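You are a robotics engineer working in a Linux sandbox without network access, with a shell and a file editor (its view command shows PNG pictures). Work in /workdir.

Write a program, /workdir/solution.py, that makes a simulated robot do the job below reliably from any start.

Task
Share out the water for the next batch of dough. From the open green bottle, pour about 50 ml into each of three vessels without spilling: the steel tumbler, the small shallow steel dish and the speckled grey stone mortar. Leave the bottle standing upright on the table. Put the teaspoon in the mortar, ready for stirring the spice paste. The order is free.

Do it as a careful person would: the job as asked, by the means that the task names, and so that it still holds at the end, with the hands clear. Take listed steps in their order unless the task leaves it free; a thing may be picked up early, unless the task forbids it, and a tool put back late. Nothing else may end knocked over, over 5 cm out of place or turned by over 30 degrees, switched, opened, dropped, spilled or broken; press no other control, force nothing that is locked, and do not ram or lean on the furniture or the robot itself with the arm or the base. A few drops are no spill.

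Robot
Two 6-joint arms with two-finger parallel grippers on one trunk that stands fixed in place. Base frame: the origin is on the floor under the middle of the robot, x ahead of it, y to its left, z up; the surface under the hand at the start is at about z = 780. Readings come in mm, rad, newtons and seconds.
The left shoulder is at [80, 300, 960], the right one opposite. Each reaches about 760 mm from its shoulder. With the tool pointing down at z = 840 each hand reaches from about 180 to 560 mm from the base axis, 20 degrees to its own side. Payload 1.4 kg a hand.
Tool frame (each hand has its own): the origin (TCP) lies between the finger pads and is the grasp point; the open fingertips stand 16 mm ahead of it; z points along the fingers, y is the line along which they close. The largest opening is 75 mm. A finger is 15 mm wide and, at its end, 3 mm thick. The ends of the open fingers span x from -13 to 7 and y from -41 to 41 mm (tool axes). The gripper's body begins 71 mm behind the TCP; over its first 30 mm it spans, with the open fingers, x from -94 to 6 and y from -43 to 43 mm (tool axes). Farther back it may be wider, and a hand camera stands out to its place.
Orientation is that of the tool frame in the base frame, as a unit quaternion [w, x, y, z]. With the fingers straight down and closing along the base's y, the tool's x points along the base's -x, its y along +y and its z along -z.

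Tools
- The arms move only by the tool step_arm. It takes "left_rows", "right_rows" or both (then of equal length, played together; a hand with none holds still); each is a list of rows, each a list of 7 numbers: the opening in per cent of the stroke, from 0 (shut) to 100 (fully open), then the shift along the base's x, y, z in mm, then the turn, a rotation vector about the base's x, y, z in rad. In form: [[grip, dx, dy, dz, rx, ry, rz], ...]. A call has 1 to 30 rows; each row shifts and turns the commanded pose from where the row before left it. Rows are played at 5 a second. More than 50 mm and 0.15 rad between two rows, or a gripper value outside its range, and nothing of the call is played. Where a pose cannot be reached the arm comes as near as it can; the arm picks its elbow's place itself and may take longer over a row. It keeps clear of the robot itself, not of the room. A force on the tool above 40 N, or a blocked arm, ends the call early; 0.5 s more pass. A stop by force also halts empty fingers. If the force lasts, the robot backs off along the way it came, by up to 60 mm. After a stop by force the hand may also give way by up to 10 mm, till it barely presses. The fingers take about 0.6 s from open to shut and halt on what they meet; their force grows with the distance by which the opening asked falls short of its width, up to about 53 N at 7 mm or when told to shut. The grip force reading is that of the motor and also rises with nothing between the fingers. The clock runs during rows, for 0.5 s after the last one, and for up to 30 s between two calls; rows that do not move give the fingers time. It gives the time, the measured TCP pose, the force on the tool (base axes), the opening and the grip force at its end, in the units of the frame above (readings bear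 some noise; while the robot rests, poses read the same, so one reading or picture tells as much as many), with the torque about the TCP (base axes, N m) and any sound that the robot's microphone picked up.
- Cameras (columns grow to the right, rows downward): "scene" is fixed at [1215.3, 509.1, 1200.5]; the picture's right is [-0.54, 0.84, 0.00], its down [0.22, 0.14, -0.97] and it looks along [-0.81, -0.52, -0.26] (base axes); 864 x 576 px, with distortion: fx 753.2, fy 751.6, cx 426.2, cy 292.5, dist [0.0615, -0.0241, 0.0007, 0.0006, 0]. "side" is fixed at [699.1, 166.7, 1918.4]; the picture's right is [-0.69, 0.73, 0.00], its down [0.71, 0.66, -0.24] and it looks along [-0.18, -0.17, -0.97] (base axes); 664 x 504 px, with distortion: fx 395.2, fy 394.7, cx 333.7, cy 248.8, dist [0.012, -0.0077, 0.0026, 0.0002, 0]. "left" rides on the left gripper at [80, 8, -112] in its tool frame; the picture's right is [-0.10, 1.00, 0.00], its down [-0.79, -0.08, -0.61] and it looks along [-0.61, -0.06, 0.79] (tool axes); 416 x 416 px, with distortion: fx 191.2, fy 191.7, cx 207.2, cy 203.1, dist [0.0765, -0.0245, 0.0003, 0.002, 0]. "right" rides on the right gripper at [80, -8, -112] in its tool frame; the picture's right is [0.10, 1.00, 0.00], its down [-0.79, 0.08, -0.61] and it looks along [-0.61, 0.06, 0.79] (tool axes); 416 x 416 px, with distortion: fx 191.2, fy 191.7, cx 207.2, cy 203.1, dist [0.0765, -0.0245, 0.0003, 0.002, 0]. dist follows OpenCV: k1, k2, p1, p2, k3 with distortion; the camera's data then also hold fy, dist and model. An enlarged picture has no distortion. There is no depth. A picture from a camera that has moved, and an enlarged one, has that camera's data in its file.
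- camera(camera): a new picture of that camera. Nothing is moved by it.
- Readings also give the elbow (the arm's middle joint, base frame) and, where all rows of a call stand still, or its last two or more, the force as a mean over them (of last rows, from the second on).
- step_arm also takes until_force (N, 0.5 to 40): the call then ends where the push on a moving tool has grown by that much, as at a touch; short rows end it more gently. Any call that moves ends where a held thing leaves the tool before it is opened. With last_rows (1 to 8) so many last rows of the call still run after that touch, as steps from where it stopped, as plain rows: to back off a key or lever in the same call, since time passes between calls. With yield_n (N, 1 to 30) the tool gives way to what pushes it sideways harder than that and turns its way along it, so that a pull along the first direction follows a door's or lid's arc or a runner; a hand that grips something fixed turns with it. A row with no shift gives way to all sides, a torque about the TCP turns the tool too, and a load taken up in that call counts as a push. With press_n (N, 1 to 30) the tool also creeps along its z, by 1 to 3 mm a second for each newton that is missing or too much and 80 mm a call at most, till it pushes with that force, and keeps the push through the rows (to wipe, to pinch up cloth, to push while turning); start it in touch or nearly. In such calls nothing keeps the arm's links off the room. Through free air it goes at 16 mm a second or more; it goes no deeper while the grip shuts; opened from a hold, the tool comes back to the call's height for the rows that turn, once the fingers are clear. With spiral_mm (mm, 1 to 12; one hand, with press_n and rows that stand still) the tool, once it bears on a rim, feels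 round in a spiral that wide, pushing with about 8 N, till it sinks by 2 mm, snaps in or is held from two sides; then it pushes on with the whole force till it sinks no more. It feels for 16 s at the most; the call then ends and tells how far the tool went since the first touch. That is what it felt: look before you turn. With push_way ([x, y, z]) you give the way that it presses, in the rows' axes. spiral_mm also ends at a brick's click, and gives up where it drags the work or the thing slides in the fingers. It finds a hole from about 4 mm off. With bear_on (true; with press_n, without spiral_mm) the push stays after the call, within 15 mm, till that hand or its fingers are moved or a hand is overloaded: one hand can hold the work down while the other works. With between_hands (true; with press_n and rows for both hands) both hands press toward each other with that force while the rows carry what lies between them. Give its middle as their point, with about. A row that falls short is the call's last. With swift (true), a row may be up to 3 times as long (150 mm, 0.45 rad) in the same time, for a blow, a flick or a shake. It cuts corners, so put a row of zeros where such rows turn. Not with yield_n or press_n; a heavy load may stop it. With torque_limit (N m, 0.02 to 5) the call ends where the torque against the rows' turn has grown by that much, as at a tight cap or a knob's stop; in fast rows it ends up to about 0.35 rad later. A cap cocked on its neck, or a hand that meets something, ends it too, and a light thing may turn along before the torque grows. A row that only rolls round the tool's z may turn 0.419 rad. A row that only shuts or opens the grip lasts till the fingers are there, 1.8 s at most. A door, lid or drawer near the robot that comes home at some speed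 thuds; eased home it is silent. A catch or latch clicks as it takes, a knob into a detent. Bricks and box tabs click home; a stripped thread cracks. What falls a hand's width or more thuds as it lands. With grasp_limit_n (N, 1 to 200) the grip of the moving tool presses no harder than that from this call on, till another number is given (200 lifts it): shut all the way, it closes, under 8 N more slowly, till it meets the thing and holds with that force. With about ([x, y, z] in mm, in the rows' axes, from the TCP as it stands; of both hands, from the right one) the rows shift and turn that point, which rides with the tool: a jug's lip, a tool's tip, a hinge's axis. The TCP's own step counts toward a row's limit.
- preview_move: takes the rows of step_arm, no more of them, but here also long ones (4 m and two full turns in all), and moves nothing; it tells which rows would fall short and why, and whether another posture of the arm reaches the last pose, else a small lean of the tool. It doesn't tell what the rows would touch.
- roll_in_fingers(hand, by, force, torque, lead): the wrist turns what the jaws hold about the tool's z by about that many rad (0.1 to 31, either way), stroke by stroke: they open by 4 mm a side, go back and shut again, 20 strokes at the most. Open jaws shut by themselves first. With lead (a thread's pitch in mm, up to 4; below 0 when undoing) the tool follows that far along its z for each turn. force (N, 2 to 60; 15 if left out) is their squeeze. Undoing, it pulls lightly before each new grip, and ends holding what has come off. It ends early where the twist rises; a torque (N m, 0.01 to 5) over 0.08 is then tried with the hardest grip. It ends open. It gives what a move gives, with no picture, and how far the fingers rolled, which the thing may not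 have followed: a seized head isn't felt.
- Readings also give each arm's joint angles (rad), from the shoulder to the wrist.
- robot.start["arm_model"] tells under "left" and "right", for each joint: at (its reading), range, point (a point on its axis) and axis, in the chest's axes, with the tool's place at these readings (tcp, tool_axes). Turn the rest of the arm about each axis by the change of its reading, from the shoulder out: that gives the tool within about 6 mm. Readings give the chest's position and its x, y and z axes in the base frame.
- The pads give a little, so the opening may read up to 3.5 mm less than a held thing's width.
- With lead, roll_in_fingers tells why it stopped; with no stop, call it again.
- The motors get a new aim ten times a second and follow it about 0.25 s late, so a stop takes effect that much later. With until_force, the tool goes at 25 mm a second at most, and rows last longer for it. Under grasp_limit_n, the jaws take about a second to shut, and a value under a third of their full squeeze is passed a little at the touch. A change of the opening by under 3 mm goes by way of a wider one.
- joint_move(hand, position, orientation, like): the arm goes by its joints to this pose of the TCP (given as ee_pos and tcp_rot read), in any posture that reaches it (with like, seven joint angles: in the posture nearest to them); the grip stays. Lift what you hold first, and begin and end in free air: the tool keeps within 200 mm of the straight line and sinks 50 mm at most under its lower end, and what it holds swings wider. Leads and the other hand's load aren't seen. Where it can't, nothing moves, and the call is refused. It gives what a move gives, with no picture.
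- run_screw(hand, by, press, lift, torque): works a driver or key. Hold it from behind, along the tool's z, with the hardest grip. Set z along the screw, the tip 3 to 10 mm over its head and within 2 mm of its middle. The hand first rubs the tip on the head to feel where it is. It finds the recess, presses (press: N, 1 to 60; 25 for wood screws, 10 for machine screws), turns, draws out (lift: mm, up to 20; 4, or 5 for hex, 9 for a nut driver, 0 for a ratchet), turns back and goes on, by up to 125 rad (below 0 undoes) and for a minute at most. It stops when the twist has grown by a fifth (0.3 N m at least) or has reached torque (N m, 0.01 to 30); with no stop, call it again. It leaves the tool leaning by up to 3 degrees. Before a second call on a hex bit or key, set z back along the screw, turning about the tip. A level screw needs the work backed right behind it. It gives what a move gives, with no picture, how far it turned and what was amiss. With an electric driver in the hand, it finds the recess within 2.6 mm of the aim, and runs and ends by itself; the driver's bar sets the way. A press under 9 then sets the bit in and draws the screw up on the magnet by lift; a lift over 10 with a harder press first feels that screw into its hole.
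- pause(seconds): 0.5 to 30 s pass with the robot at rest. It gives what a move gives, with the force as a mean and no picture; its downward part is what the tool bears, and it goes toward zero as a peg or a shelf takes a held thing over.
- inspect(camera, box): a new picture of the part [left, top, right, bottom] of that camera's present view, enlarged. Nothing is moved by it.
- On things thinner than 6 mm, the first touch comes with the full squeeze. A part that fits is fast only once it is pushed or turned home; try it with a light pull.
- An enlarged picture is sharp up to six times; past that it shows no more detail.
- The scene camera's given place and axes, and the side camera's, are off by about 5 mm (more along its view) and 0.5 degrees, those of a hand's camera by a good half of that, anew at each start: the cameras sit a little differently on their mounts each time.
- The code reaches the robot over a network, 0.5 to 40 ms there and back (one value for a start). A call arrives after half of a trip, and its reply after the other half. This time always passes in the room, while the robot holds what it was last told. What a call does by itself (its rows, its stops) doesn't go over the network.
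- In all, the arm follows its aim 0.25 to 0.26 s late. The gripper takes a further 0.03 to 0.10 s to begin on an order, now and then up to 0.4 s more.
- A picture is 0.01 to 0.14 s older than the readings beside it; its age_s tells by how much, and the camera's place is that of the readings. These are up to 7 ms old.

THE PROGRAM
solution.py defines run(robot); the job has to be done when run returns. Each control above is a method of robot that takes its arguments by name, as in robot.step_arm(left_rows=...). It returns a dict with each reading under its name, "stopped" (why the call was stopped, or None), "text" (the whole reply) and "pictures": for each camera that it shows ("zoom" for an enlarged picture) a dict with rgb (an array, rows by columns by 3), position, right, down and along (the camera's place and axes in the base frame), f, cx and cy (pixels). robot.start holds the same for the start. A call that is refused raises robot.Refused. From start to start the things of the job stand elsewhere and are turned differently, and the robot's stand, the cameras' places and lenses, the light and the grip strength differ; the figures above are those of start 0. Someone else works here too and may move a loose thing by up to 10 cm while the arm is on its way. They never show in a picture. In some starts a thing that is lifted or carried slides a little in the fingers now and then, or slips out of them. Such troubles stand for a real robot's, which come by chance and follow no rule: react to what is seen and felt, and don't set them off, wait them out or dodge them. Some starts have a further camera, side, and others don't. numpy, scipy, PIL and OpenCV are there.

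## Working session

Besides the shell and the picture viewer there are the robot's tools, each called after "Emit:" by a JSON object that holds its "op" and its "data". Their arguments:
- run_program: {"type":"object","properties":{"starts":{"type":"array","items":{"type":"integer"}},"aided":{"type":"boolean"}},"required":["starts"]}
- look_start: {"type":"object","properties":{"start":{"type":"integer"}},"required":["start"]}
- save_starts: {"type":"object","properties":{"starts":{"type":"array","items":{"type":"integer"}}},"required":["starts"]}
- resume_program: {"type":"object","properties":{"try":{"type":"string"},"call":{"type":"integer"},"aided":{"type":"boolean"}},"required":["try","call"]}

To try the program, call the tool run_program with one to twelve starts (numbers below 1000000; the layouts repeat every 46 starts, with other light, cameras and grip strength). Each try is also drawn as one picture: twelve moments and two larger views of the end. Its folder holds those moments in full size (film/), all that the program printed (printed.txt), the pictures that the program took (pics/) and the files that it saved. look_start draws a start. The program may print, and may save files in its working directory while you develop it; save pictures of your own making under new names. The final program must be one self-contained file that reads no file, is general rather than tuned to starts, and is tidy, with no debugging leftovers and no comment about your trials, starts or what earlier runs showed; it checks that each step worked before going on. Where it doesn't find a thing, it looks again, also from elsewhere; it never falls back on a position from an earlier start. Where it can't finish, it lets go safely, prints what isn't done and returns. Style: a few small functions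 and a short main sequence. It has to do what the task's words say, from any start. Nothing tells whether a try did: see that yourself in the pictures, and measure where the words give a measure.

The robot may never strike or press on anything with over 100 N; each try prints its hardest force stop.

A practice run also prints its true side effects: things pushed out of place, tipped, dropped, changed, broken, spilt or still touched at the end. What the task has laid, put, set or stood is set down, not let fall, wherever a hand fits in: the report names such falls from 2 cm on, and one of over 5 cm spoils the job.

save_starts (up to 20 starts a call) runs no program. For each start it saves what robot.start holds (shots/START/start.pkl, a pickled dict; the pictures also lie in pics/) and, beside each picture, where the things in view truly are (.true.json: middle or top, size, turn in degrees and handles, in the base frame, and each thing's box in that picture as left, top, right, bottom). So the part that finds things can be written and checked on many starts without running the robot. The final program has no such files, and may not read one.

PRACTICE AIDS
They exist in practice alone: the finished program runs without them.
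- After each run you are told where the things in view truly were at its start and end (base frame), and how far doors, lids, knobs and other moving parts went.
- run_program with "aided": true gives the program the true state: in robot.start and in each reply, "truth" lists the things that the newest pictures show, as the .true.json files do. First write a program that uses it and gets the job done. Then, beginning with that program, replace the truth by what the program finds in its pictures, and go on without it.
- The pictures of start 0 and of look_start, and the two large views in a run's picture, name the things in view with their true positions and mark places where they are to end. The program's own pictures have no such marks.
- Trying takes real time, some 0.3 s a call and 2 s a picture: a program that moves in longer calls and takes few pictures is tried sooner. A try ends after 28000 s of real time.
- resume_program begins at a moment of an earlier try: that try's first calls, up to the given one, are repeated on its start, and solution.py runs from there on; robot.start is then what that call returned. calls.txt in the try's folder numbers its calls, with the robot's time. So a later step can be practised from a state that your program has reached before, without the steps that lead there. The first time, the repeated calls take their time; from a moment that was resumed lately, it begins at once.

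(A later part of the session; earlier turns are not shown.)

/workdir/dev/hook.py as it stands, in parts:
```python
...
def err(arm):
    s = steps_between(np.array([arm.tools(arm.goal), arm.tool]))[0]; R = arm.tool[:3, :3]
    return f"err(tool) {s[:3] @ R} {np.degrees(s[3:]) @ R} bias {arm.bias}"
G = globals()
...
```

```bash
cd /workdir; cut -c1-250 runs/010_start0/log.txt | sed 's/err(tool)//; s/bias.*//' 
```

```text
39 survey dish [441.7  48.6 795. ] tilt 0.0 votes 3.48 true [434.0, 46.0, 795.0] yaw -66.0 tilt 0 z [780.0, 811.0]
39 survey tumbler [ 520.1 -131.4  827. ] tilt 0.0 votes 1.81 true [511.0, -135.0, 828.0] yaw -168.0 tilt 0 z [780.0, 875.0]
39 survey mortar [ 467.4 -428.6  823.8] tilt 0.0 votes 1.05 true [457.0, -432.0, 825.0] yaw -164.0 tilt 0 z [780.0, 870.0]
39 survey spoon [ 306. -417.  787.] tilt 0.0 yaw 90 votes 0.87 true [298.0, -422.0, 787.0] yaw 89.0 tilt 0 z [780.0, 794.0]
39 survey bottle [ 329.3 -185.3  906.8] tilt 0.0 votes 3.29 true [320.0, -188.0, 907.0] yaw 103.0 tilt 0 z [780.0, 1034.0]
39 right offset [ 0.1 -0.9 -0.5 -2.7 -1.   3. ] mount [  79.1   -4.7 -108.9]
39 left offset [ 0.1  0.7  0.4  0.1 -0.6  1.9] mount [  77.3    8.1 -110.5]
50   settle r [ 274.8 -205.1 1156.6]  [-2.7 -0.  -0.4] [-0.4 -0.4  0. ] 
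50 examine 3.1 bottle [ 331.  -187.9  906.8] tilt 0.0 votes 1.28 true [320.0, -188.0, 907.0] yaw 103.0 tilt 0 z [780.0, 1034.0] off [ 0.2 -0.9 -0.3 -2.7 -0.9  3. ]
53   settle r [ 273.6 -208.5 1075.7]  [-0.1  0.3 -2.2] [-0.   0.1  0.2] 
53 examine 2.0 bottle [ 332.5 -186.4  906.8] tilt 0.0 votes 1.77 true [320.0, -188.0, 907.0] yaw 103.0 tilt 0 z [780.0, 1034.0] off [ 0.3 -0.9 -0.2 -2.7 -0.7  2.9]
55   settle r [ 304.6 -197.  1050.4]  [-0.8 -0.4 -3. ] [ 0.2 -0.1  0.1] 
55 examine 0.5 bottle [ 332.3 -186.   906.8] tilt 0.0 votes 1.72 true [320.0, -188.0, 907.0] yaw 103.0 tilt 0 z [780.0, 1034.0] off [ 0.4 -0.8 -0.2 -2.7 -0.6  2.9]
56   settle r [ 304.9 -196.2 1049.4]  [-0.4 -0.2 -1.9] [0.2 0.2 0. ] 
58   settle r [ 318.6 -191.6 1038. ]  [-0.9 -0.6 -0.5] [ 0.3 -0.  -0. ] 
59   settle r [ 330.9 -187.4 1026.7]  [-0.7 -0.8 -0.3] [ 0.2 -0.1 -0. ] 
62   jaws r 0 32.8 [ 334.2 -186.5 1027.7]  [-3.6 -1.1  1.7] [-0.1 -0.9 -0.1] 
65   settle r [ 328.9 -185.7 1164. ]  [2.2 1.5 0.4] [-0.   0.5 -0.1] 
69   settle r [ 465.9 -256.1 1159.9]  [-1.9  0.7 -1.2] [ 0.2 -0.2  0.2] 
71   settle r [ 466.1 -256.3 1053.4]  [-0.8  0.5 -0.1] [ 0.  -0.5  0.1] 
75   jaws r 100 74.7 [ 468.6 -255.9 1028.3]  [-0.2  0.6 -0.2] [-0.1  0.1  0.1] 
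77 examine 10.7 bottle [ 463.1 -255.3  906.8] tilt 0.0 votes 0.96 true [457.0, -258.0, 907.0] yaw 95.0 tilt 0 z [780.0, 1034.0] off [ 0.4 -0.8 -0.2 -2.7 -0.6  2.9]
83   settle r [ 396.2 -229.2  982.5]  [-2.7  1.7 -0.4] [ 0.4 -0.1  0.4] 
83 examine 9.4 bottle [ 472.2 -253.1  906.8] tilt 0.0 votes 1.38 true [457.0, -258.0, 907.0] yaw 95.0 tilt 0 z [780.0, 1034.0] off [ 0.6 -0.9 -0.2 -3.2 -0.3  2.3]
85   settle r [ 405.  -226.7  901.6]  [-1.7  1.8 -0.7] [ 0.3 -0.2 -0.1] 
85 examine 1.9 bottle [ 471.8 -251.2  906.8] tilt 0.0 votes 1.55 true [457.0, -258.0, 907.0] yaw 95.0 tilt 0 z [780.0, 1034.0] off [ 0.8 -0.7  0.2 -4.8 -0.1  1.8]
86   settle r [ 440.4 -241.8  895.9]  [-0.1 -1.9 -1.9] [ 0.2 -0.1  0.2] 
86 examine 1.4 bottle [ 470.9 -250.1  906.8] tilt 0.0 votes 0.90 true [457.0, -258.0, 907.0] yaw 95.0 tilt 0 z [780.0, 1034.0] off [ 0.8 -0.6  0.3 -5.2 -0.1  1.8]
89   settle r [ 442.7 -239.3  896.7]  [-1.2  0.5  0.5] [ 0.1 -0.2  0.2] 
90   settle r [ 458.4 -245.1  893.6]  [0.1 0.5 0.5] [-0.   0.2 -0.1] 
91   settle r [ 473.3 -251.3  889.6]  [ 2.5 -0.3 -0.1] [ 0.   0.3 -0.3] 
93   jaws r 0 72.3 [ 474.3 -251.3  889.6]  [2.3 0.1 0.9] [-0.1  0.4 -0.4] 
96   settle r [ 473.8 -251.3 1032.7]  [-0.7 -0.1  0. ] [ 0.   0.1 -0.1] 
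103   settle r [ 543.3  -89.5 1099.7]  [-0.  -0.4 -0.3] [ 0.1  0.2 -0.1] 
103 gauge 175.0 bottle [ 531.5  -94.6 1111.2] tilt 1.7 votes 0.90 true [525.0, -97.0, 1113.0] yaw 129.0 tilt 1 z [985.0, 1241.0] grip [-4.7  1.8  9.6] call 77
110   settle r [ 505.3 -293.4 1018.5]  [-0.2  1.6  1. ] [ 0.1  0.  -0.3] 
113   settle r [ 503.8 -288.4  964.2]  [-0.2  0.2 -0.9] [-0.2 -0.1  0.1] 
113 aim bottle [ 486.7 -315.3  961.7] tilt 83.2 votes 0.90 true [480.0, -315.0, 965.0] yaw 33.0 tilt 83 z [909.0, 1020.0] | mortar [ 467.  -428.3  823.8] tilt 0.0 votes 0.49 true [457.0, -432.0, 825.0] yaw -164.0 tilt 0 z [780.0, 870.0] spin 60 head 
114   settle r [ 506.5 -272.   943.2]  [-2.   1.5 -0.8] [-0.1 -0.4  0.2] 
124 tip want 93.12 reached 93.16
129   settle r [ 543.9  -76.6 1087.5]  [-0.1  1.1  0.3] [-0.3 -0.2  0.2] 
129 gauge 144.9 bottle [ 532.6  -82.1 1099.2] tilt 0.2 votes 0.90 true [526.0, -85.0, 1100.0] yaw 129.0 tilt 1 z [973.0, 1228.0] grip [-4.2  2.4  9. ] call 97
137   settle r [ 504.1 -292.6 1019.1]  [-0.5  1.2  0.5] [-0.4  0.   0. ] 
138   settle r [ 502.2 -288.4  968.6]  [-1.5  2.7 -3.5] [-0.2 -0.3  0. ] 
138 aim bottle [ 485.6 -313.9  965.9] tilt 83.0 votes 0.90 true [478.0, -315.0, 969.0] yaw 34.0 tilt 83 z [913.0, 1025.0] | mortar [ 468.3 -425.6  823.8] tilt 0.0 votes 0.52 true [457.0, -432.0, 825.0] yaw -164.0 tilt 0 z [780.0, 870.0] spin 60 head 
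140   settle r [ 507.9 -268.4  943.3]  [ 0.4  1.5 -0.7] [-0.2 -0.2  0.2] 
150 tip want 93.92 reached 93.81
155   settle r [ 543.3  -76.8 1087.9]  [ 1.2  0.9 -0.3] [-0.4  0.   0.4] 
155 gauge 128.1 bottle [ 532.3  -82.2 1099.1] tilt 0.5 votes 0.90 true [526.0, -85.0, 1101.0] yaw 130.0 tilt 1 z [973.0, 1228.0] grip [-4.6  2.3  8.6] call 117
162   settle r [ 485.     7.5 1019.5]  [-0.6  6.2  0.8] [-0.9 -0.2 -0.9] 
164   settle r [483.7  10.6 963.6]  [0.3 3.9 1.2] [-0.5  0.  -0.1] 
164 aim bottle [478.7 -16.2 958.1] tilt 82.3 votes 0.90 true [473.0, -17.0, 960.0] yaw 156.0 tilt 82 z [901.0, 1018.0] | tumbler [ 518.9 -131.2  827. ] tilt 0.0 votes 0.85 true [511.0, -135.0, 828.0] yaw -168.0 tilt 0 z [780.0, 875.0] spin 75 head -7
167   settle r [479.5  20.8 937.9]  [-0.   1.4  0.7] [-0.4  0.1  0.1] 
177 tip want 95.33 reached 95.20
183   settle r [ 548.   -73.2 1093.4]  [0.7 2.4 0.9] [-0.4  0.   0.4] 
183 gauge 95.9 bottle [ 536.1  -78.  1104.4] tilt 1.0 votes 0.90 true [530.0, -80.0, 1106.0] yaw 130.0 tilt 1 z [979.0, 1234.0] grip [-4.9  1.4  9.3] call 137
190   settle r [ 483.1    5.2 1015.4]  [-0.7  2.3 -0.3] [-0.3 -0.2  0. ] 
192   settle r [481.2  10.1 961.3]  [ 0.6  2.3 -0.4] [ 0.1 -0.3 -0.4] 
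192 aim bottle [478.7 -14.8 960.9] tilt 81.8 votes 0.90 true [470.0, -18.0, 957.0] yaw 153.0 tilt 82 z [899.0, 1016.0] | tumbler [ 507.8 -141.9  827. ] tilt 0.0 votes 0.70 true [511.0, -135.0, 828.0] yaw -168.0 tilt 0 z [780.0, 875.0] spin 75 head -7
194   settle r [464.    8.7 931.9]  [ 0.7 -0.1 -0.1] [-0.3  0.2 -0.1] 
204 tip want 96.13 reached 96.33
209   settle r [ 547.3  -80.5 1090.2]  [4.1 0.9 0.8] [-0.4 -0.1  0.4] 
209 gauge 75.0 bottle [ 536.2  -83.  1101.9] tilt 1.2 votes 0.90 true [529.0, -87.0, 1104.0] yaw 130.0 tilt 1 z [976.0, 1231.0] grip [-4.1 -0.8  8.2] call 157
224   settle r [341.9 144.9 961. ]  [-1.7  1.7 -1.1] [-0.5 -0.1 -0.1] 
225   settle r [335.9 148.6 904.7]  [ 0.6 -0.3 -1. ] [ 0.6 -0.3 -0.3] 
225 aim bottle [339.  125.6 897.1] tilt 81.7 votes 0.90 true [335.0, 124.0, 898.0] yaw 95.0 tilt 82 z [839.0, 957.0] | dish [439.   49.8 795. ] tilt 0.0 votes 1.37 true [434.0, 46.0, 795.0] yaw -66.0 tilt 0 z [780.0, 811.0] spin 60 head -40 h 78.0 gr
228   settle r [333.3 158.4 888.7]  [0.9 0.2 0.1] [ 0.2 -0.5  0. ] 
240 tip want 102.52 reached 102.61
247   settle r [ 543.6  -72.  1101.5]  [-1.  0.  0.] [ 0.1 -0.3  0.1] 
247 gauge 27.8 bottle [ 527.3  -78.1 1112.1] tilt 0.9 votes 0.90 true [525.0, -78.0, 1114.0] yaw 130.0 tilt 1 z [987.0, 1242.0] grip [-5.9  1.6 14. ] call 177
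258   settle r [ 648.9 -228.2 1029.2]  [-2.8 -0.9 -0.5] [ 0.5 -0.3 -0.1] 
261   settle r [ 649.1 -226.8  920.3]  [1.  0.6 0.3] [-0.1 -0.2 -0.1] 
264   jaws r 100 74.8 [ 649.6 -226.5  893.1]  [-0.3  0.4  0.2] [-0.  -0.2 -0. ] 
266 examine 15.6 bottle [ 650.1 -229.2  906.8] tilt 0.0 votes 1.47 true [631.0, -235.0, 907.0] yaw 125.0 tilt 0 z [780.0, 1034.0] off [ 0.6 -0.2 -0.1 -4.4 -0.3  2.3]
276   settle r [ 306.2 -466.2  873.9]  [0.3 0.2 0.5] [-0. -0. -0.] 
276 examine 4.9 spoon [ 311.3 -415.4  787. ] tilt 0.0 yaw 91 votes 0.87 true [298.0, -422.0, 787.0] yaw 89.0 tilt 0 z [780.0, 794.0] off [ 0.6 -0.3 -0.2 -4.3 -0.3  2.3]
278   settle r [ 308.6 -464.6  873.4]  [ 0.3 -3.5  1.1] [0.1 0.3 0.6] 
278 examine 1.0 spoon [ 312.1 -414.7  787. ] tilt 0.0 yaw 91 votes 0.86 true [298.0, -422.0, 787.0] yaw 89.0 tilt 0 z [780.0, 794.0] off [ 0.6 -0.3 -0.2 -4.2 -0.3  2.3]
281   jaws r 40.0 29.9 [ 309.8 -464.3  873.1]  [ 0.2 -2.2  2. ] [0.4 0.4 0.4] 
283   settle r [ 312.8 -463.9  808.8]  [ 0.5 -0.2 -0.4] [-0.   0.1 -0.1] 
286   jaws r 0 8.0 [ 310.2 -464.   795.8]  [ 2.2 -2.9 -7.1] [0.5 0.4 0.2] 
296 examine 7.6 mortar [ 461.  -427.5  823.8] tilt 0.0 votes 0.32 true [457.0, -432.0, 825.0] yaw -164.0 tilt 0 z [780.0, 870.0] off [ 0.   1.   0.   0.8 -1.   2.2]
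299   settle r [ 460.3 -486.5  999.5]  [ 1.  -0.7  0.6] [ 0.2  0.2 -0.1] 
301   settle r [ 460.7 -488.1  927.8]  [-2.3 -0.4 -1.1] [-0.4 -0.2  0.3] 
304   jaws r 40.0 29.9 [ 461.5 -488.3  911.7]  [-4.8  0.6 -3.9] [-0.7 -0.4  0.4] 
308   jaws r 100 74.8 [ 465.1 -468.9 1040.9]  [-4.4  4.2  0.1] [-1.5 -0.5  1. ] 
```

View /workdir/runs/010_start0/film.png

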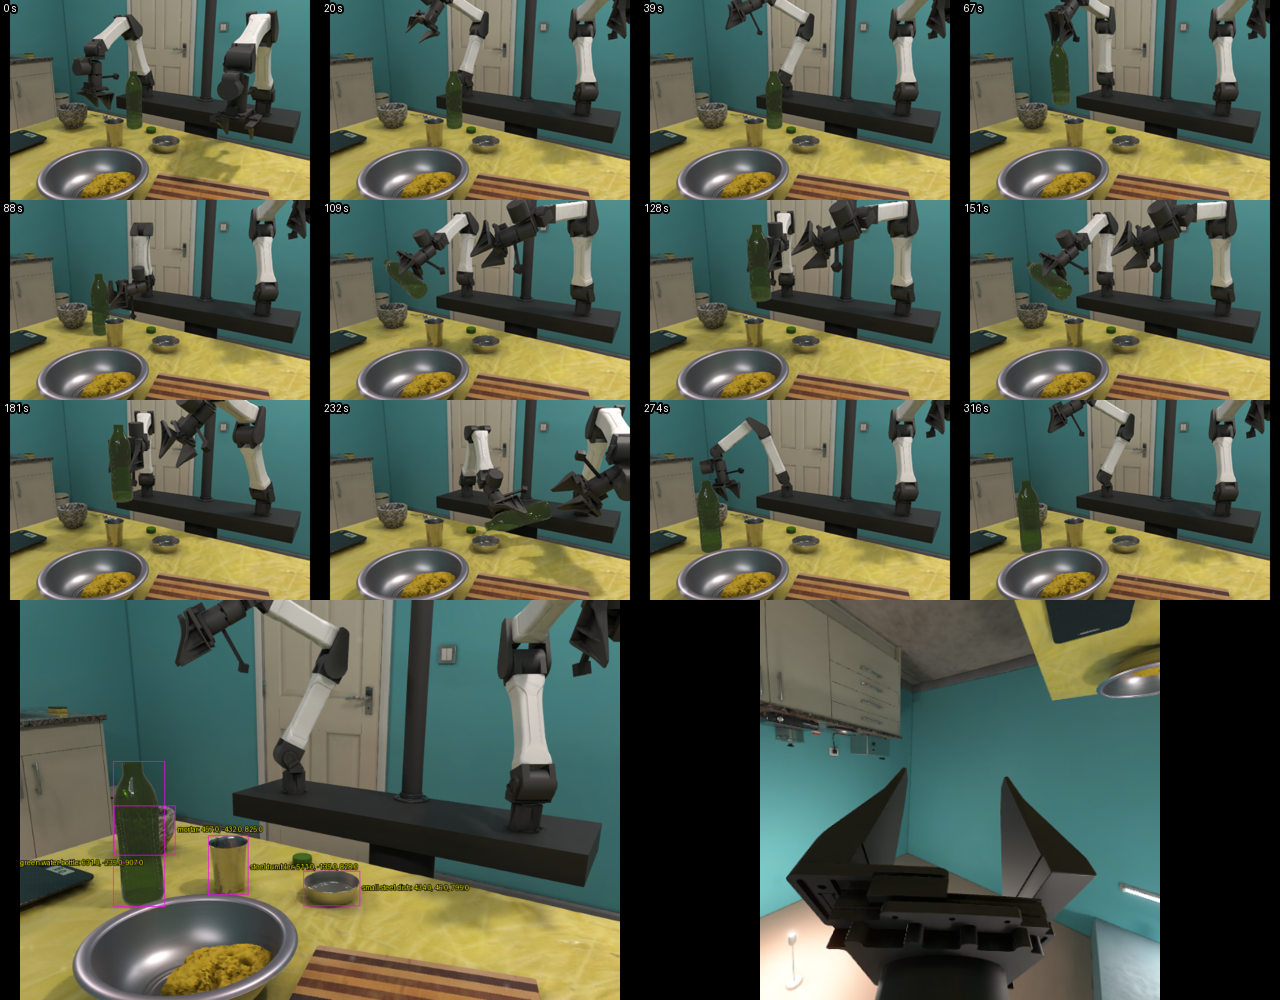

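```bash
cd /workdir && wc -l src/* dev/* && cat build.sh && cat src/a_geom.py src/b_room.py src/c_arm.py
```

```text
   134 src/a_geom.py
    57 src/b_room.py
   125 src/c_arm.py
   318 src/d_see.py
   192 src/e_know.py
   213 src/f_job.py
   185 src/g_spoon.py
    20 dev/e1.py
    12 dev/e2.py
    51 dev/e3.py
    34 dev/e4.py
    13 dev/e5.py
    21 dev/e6.py
    20 dev/fake.py
    45 dev/fitted.pkl
    19 dev/grid.py
    51 dev/hook.py
    95 dev/kin.py
    30 dev/lib.py
    29 dev/opt_survey.py
    15 dev/showmaps.py
     9 dev/showsv.py
    13 dev/stub.py
    14 dev/t_clut.py
     9 dev/t_dbg.py
    14 dev/t_disc.py
    37 dev/t_dry.py
    24 dev/t_err.py
    25 dev/t_err2.py
     9 dev/t_fill.py
    12 dev/t_fitall.py
    10 dev/t_geom.py
    12 dev/t_hand.py
     8 dev/t_loc.py
     7 dev/t_mask.py
    11 dev/t_mount.py
    21 dev/t_plan.py
     8 dev/t_rect.py
    26 dev/t_shape.py
     9 dev/t_spoon.py
    16 dev/t_tips.py
    17 dev/t_tips2.py
    37 dev/truecams.pkl
    14 dev/util.py
  2041 total
cd /workdir; cat src/[a-z]_*.py "$@" > solution.py; python3 -m py_compile solution.py && wc -l solution.py
"""Pour 50 ml from the green bottle into tumbler, dish and mortar, then put the teaspoon in the mortar.

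Lengths are in mm, angles in degrees, volumes in ml. A pose is a 4 x 4 matrix in the base frame; most
functions take whole arrays of poses, so that many candidates are judged at once.
"""
import cv2
import numpy as np
from numpy.linalg import inv, norm
from scipy import ndimage
from scipy.spatial import cKDTree
from scipy.spatial.transform import Rotation

TABLE = 780.0
RANDOM = np.random.default_rng(0)


class Trouble(Exception):
    """A step did not work as planned."""


# ---------------------------------------------------------------- geometry

def shift(x=0.0, y=0.0, z=0.0):
    vector = np.stack(np.broadcast_arrays(x, y, z), -1)
    pose = np.tile(np.eye(4), vector.shape[:-1] + (1, 1))
    pose[..., :3, 3] = vector
    return pose


def turn(axis, angle):
    i, j = {"x": (1, 2), "y": (2, 0), "z": (0, 1)}[axis]
    angle = np.radians(angle)
    pose = np.tile(np.eye(4), np.shape(angle) + (1, 1))
    pose[..., i, i] = pose[..., j, j] = np.cos(angle)
    pose[..., j, i], pose[..., i, j] = np.sin(angle), -np.sin(angle)
    return pose


def nudge(step):
    """The pose made of a shift and a rotation vector."""
    pose = shift(*step[:3])
    pose[:3, :3] = Rotation.from_rotvec(step[3:], degrees=True).as_matrix()
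    return pose


def place(pose, points):
    return np.asarray(points, float) @ np.swapaxes(pose[..., :3, :3], -1, -2) + pose[..., None, :3, 3]


def tilt(pose):
    return np.degrees(np.arccos(np.clip(pose[..., 2, 2], -1, 1)))


def bearing(y, x):
    return np.degrees(np.arctan2(y, x))


def unit(vector):
    return vector / np.maximum(norm(vector, axis=-1, keepdims=True), 1e-9)


def blend(corners, along):
    """Points on the broken line through corners (..., count, size); along counts its legs."""
    legs = np.clip(np.subtract.outer(along, np.arange(corners.shape[-2] - 1)), 0, 1)
    return corners[..., :1, :] + legs @ np.diff(corners, axis=-2)


def steps_between(poses):
    """Shifts and rotation vectors (rad) from each pose to the next."""
    turns = Rotation.from_matrix(poses[1:, :3, :3] @ np.swapaxes(poses[:-1, :3, :3], 1, 2))
    return np.hstack([np.diff(poses[:, :3, 3], axis=0), turns.as_rotvec()])


def step_sizes(steps):
    return np.maximum(norm(steps[:, :3], axis=1), 300 * norm(steps[:, 3:], axis=1))


def combinations(*axes):
    return [grid.ravel() for grid in np.meshgrid(*axes, indexing="ij")]


# ---------------------------------------------------------------- the arms' build (side: 1 left, -1 right)

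UPPER_ARM, FOREARM, WRIST, TOOL = 264.0, 252.3, 74.0, shift(44.1, 0, 166.4)
JOINT_RANGE = np.array([[-110, 110], [-65, 118], [8, 161], [-74, 101.7], [-88, 88], [-118, 118]])
ARM_BALLS = {0: [(0, 0, 190, 50), (0, 0, 264, 52)],
             1: [(0, 0, z, 44) for z in (60, 125, 190, 250)],
             2: [(0, 0, 35, 45), (0, 0, 74, 45), (-66, 0, 72, 42)]}
HAND_BALLS = [(-44, 0, -140, 38), (-44, 0, -100, 36), (88, 0, -122, 19), (45, 0, -122, 12)] + [
    (x, y, -64, 24) for x in (-18, -72) for y in (-20, 20)]
FINGER_BALLS = np.array([(-12, 16, -48, 22), (-50, 10, -46, 18), (-83, 8, -48, 14), (-16, 6, -14, 19), (-1, 2, 7, 9)])


def link_poses(side, joints):
    """Poses of upper arm, forearm, wrist and tool."""
    swing, shoulder, elbow, pitch, yaw, roll = np.moveaxis(joints, -1, 0)
    upper = shift(60, 300 * side, 960) @ turn("z", swing) @ shift(20) @ turn("y", shoulder)
    fore = upper @ shift(z=UPPER_ARM) @ turn("y", elbow)
    wrist = fore @ shift(z=FOREARM) @ turn("y", pitch)
    return upper, fore, wrist, wrist @ shift(z=WRIST) @ turn("x", yaw) @ turn("z", roll) @ TOOL


def joints_for(side, tool):
    """Inverse kinematics; a pose out of reach gives a negative elbow angle."""
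    hand = shift(-60, -300 * side, -960) @ tool @ inv(TOOL)
    swing = bearing(hand[..., 1, 3], hand[..., 0, 3])
    hand = turn("z", -swing) @ hand
    pitch = (bearing(hand[..., 0, 2], hand[..., 2, 2]) + 60) % 360 - 60
    out = hand[..., 0, 3] - 20 - WRIST * np.sin(np.radians(pitch))
    up = hand[..., 2, 3] - WRIST * np.cos(np.radians(pitch))
    cosine = (out ** 2 + up ** 2 - UPPER_ARM ** 2 - FOREARM ** 2) / (2 * UPPER_ARM * FOREARM)
    elbow = np.arccos(np.clip(cosine, -1, 1)) - np.maximum(cosine - 1, 0)
    shoulder = bearing(out, up) - bearing(FOREARM * np.sin(elbow), UPPER_ARM + FOREARM * np.cos(elbow))
    yaw = -np.degrees(np.arcsin(np.clip(hand[..., 1, 2], -1, 1)))
    elbow = np.degrees(elbow)
    return np.stack([swing, shoulder, elbow, pitch - shoulder - elbow, yaw, bearing(hand[..., 1, 0], hand[..., 1, 1])], -1)


def joint_margin(joints):
    return np.minimum(joints - JOINT_RANGE[:, 0], JOINT_RANGE[:, 1] - joints).min(-1)


def place_balls(pose, balls):
    balls = np.array(balls, float).reshape(-1, 4)
    centres = place(pose, balls[:, :3])
    return np.concatenate([centres, np.broadcast_to(balls[:, 3:], centres.shape[:-1] + (1,))], -1)


def arm_balls(side, joints, load=(), opening=75.0):
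    """Balls (x, y, z, radius) that cover the arm, its hand and a load given in the tool frame."""
    links, finger = link_poses(side, joints), FINGER_BALLS + [0, opening / 2, 0, 0]
    parts = [place_balls(links[k], balls) for k, balls in ARM_BALLS.items()]
    return np.concatenate(parts + [place_balls(links[3], [*HAND_BALLS, *finger, *finger * [1, -1, 1, 1], *load])], -2)


# ---------------------------------------------------------------- free space

CELL = 4.0
GRID_X, GRID_Y = np.meshgrid(np.arange(-200, 1000, CELL), np.arange(-800, 800, CELL), indexing="ij")
ROOMY = 40.0


def cell_of(x, y):
    return (np.clip(np.rint((x - GRID_X[0, 0]) / CELL), 0, GRID_X.shape[0] - 1).astype(int),
            np.clip(np.rint((y - GRID_Y[0, 0]) / CELL), 0, GRID_X.shape[1] - 1).astype(int))


def block(footprint, top):
    """An obstacle: the distance from its footprint on the grid, and the height of its top."""
    return ndimage.distance_transform_edt(~footprint) * CELL if footprint.any() else GRID_X * 0 + 1e3, top


def disc(x, y, radius):
    return np.hypot(GRID_X - x, GRID_Y - y) <= radius


def fixed_blocks():
    return {"table": block(GRID_X > -1e3, TABLE),
            "trunk": block((np.abs(GRID_X - 60) < 122) & (np.abs(GRID_Y) < 425), 852),
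            "pole": block(disc(-25, 0, 34), 2000),
            "shoulders": block(disc(70, 300, 50) | disc(70, -300, 50), 1000)}


def clearance(blocks, balls):
    """The least gap between each set of balls and the obstacles."""
    cell = cell_of(balls[..., 0], balls[..., 1])
    gaps = [np.hypot(distance[cell], np.maximum(balls[..., 2] - top, 0)) for distance, top in blocks.values()]
    return (np.min(gaps, 0) - balls[..., 3]).min(-1)


def gap_between(balls, others):
    others = others.reshape(-1, 4)
    distance, nearest = cKDTree(others[:, :3]).query(balls[..., :3])
    return (distance - others[nearest, 3] - balls[..., 3]).min(-1)


def without(blocks, *names):
    return {name: value for name, value in blocks.items() if name not in names}


def ease(side, tools, blocks, load=(), opening=75.0):
    """How freely each path of tool poses (..., steps, 4, 4) can be followed: its least clearance,
    with a degree of room in the joints counted as 3 mm."""
    joints = joints_for(side, tools)
    result = np.minimum(3 * joint_margin(joints).min(-1), ROOMY)
    reached = result > 0
    if reached.any():
        gaps = clearance(blocks, arm_balls(side, joints[reached], load, opening)).min(-1)
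        result[reached] = np.minimum(result[reached], gaps)
    return result


# ---------------------------------------------------------------- moving an arm

BOTTLE_BALLS = [(0, 0, z, 38) for z in range(28, 200, 33)] + [(0, 0, 214, 28), (0, 0, 244, 19)]
SPOON_BALLS = [(5, 0, 7, 20), (-40, 0, 7, 12)]


def camera_pose(picture):
    pose = np.eye(4)
    pose[:3] = np.transpose([picture[key] for key in ("right", "down", "along", "position")])
    return pose


class Arm:
    """One arm. offset holds the errors of its joint readings, learnt from pictures; bias makes up for the
    sag of its soft joints, and is learnt from the readings."""

    def __init__(self, robot, name):
        self.robot, self.name, self.side = robot, name, 1 if name == "left" else -1
        self.reading, self.grip, self.bottle, self.spoon = robot.start, 100, None, None
        self.offset, self.bias = np.zeros(6), np.zeros(6)
        self.command = self.goal = self.joints
        self.mount = inv(self.tool) @ camera_pose(robot.start["pictures"][name])

    @property
    def joints(self):
        w, x, y, z = self.reading[self.name + "_tcp_rot"]
        pose = shift(*self.reading[self.name + "_ee_pos"])
        pose[:3, :3] = Rotation.from_quat([x, y, z, w]).as_matrix()
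        return joints_for(self.side, pose) + self.offset

    @property
    def tool(self):
        return self.tools(self.joints)

    @property
    def opening(self):
        return self.reading[self.name + "_opening"]

    def mirrored(self, joints):
        """The joint position that matches one given for the right arm."""
        return np.array(joints, float) * [-self.side, 1, 1, 1, -self.side, -self.side]

    def tools(self, joints):
        return link_poses(self.side, joints)[3]

    def balls(self, joints=None):
        load = [ball for pose, balls in ((self.bottle, BOTTLE_BALLS), (self.spoon, SPOON_BALLS))
                if pose is not None for ball in place_balls(pose, balls)]
        return arm_balls(self.side, self.joints if joints is None else joints, load)

    def correct(self, change):
        self.offset, self.goal = self.offset + change, self.goal + change

    def play(self, steps, **options):
        rows = [[self.grip, *step] for step in np.asarray(steps, float).tolist()]
        self.reading = self.robot.step_arm(**{self.name + "_rows": rows}, **options)
        if self.reading["stopped"]:
            self.command, self.goal = self.joints - self.offset, self.joints
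            raise Trouble(f"the {self.name} arm was stopped ({self.reading['stopped']})")

    def wait(self, seconds):
        self.reading = self.robot.pause(seconds=seconds)

    def jaws(self, grip, **options):
        self.grip = grip
        self.play(np.zeros((3, 6)), **options)

    def follow(self, path, speed=150):
        """Go through joint positions at an even speed (mm a second)."""
        corners = np.vstack([self.command, np.clip(path + self.bias - self.offset, *JOINT_RANGE.T)])
        along = np.linspace(0, len(path), 300)
        way = np.cumsum([0, *step_sizes(steps_between(self.tools(blend(corners, along)))) + 1e-6])
        marks = np.interp(np.linspace(0, way[-1], int(5 * way[-1] / speed) + 2), way, along)
        steps = steps_between(self.tools(blend(corners, marks)))
        self.command, self.goal = corners[-1], path[-1]
        for first in range(0, len(steps), 30):
            self.play(steps[first:first + 30])

    def move(self, *tools, speed=150):
        """Take the tool along straight lines through the given poses."""
        poses = np.array([self.tools(self.goal), *tools])
        parts = np.linspace(0, 1, 7)[1:]
        path = [shift(*start[:3, 3]) @ nudge(part * np.r_[step[:3], np.degrees(step[3:])]) @ shift(*-start[:3, 3]) @ start
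                for start, step in zip(poses, steps_between(poses)) for part in parts]
        self.follow(joints_for(self.side, np.array(path)), speed)

    def settle(self, within=4.0):
        """Correct the bias till the readings agree with the goal."""
        for _ in range(4):
            if step_sizes(steps_between(np.array([self.tool, self.tools(self.goal)])))[0] < within:
                return
            self.bias = np.clip(self.bias + 0.8 * (self.goal - self.joints), -8, 8)
            self.follow(self.goal[None], 80)

    def relax(self):
        """Stay in place and stop bearing or pressing."""
        self.bias = np.zeros(6)
        self.follow(self.joints[None], 60)

    def room(self, joints, blocks, others):
        balls = self.balls(joints)
        room = np.minimum(clearance(blocks, balls), gap_between(balls, others))
        if self.bottle is not None:
            room = np.minimum(room, 4 * (84 - tilt(self.tools(joints) @ self.bottle)))
        return room

    def travel(self, goal, blocks, others):
        """Go to a joint position by a short way that keeps off the obstacles and spills nothing."""
        best = blend(np.array([self.goal, goal]), np.linspace(0, 1, 4))
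        for spread in (0, 30, 30, 15, 8):
            ways = np.tile(best, (150 if spread else 1, 1, 1))
            ways[1:, 1:3] += spread * RANDOM.normal(size=(len(ways) - 1, 2, 6)) * RANDOM.random((len(ways) - 1, 1, 1))
            ways[1:, 1:3] = np.clip(ways[1:, 1:3], JOINT_RANGE[:, 0] + 3, JOINT_RANGE[:, 1] - 3)
            paths = blend(ways, np.linspace(0, 3, 40))
            rooms = self.room(paths, blocks, others)
            strides = norm(np.diff(paths, axis=1) * [2, 2, 1.5, 1, 1, 0.7], axis=-1)
            index = (strides * (1 + (np.maximum(55 - rooms[:, 1:], 0) / 10) ** 2)).sum(-1).argmin()
            best, room = ways[index], rooms[index]
            if room.min() > 50:
                break
        if room.min() < min(15, room[0], max(room[-1], 0)) - 5:
            raise Trouble(f"no free way for the {self.name} arm")
        self.follow(best[1:], 195 if self.bottle is None else 160)
```

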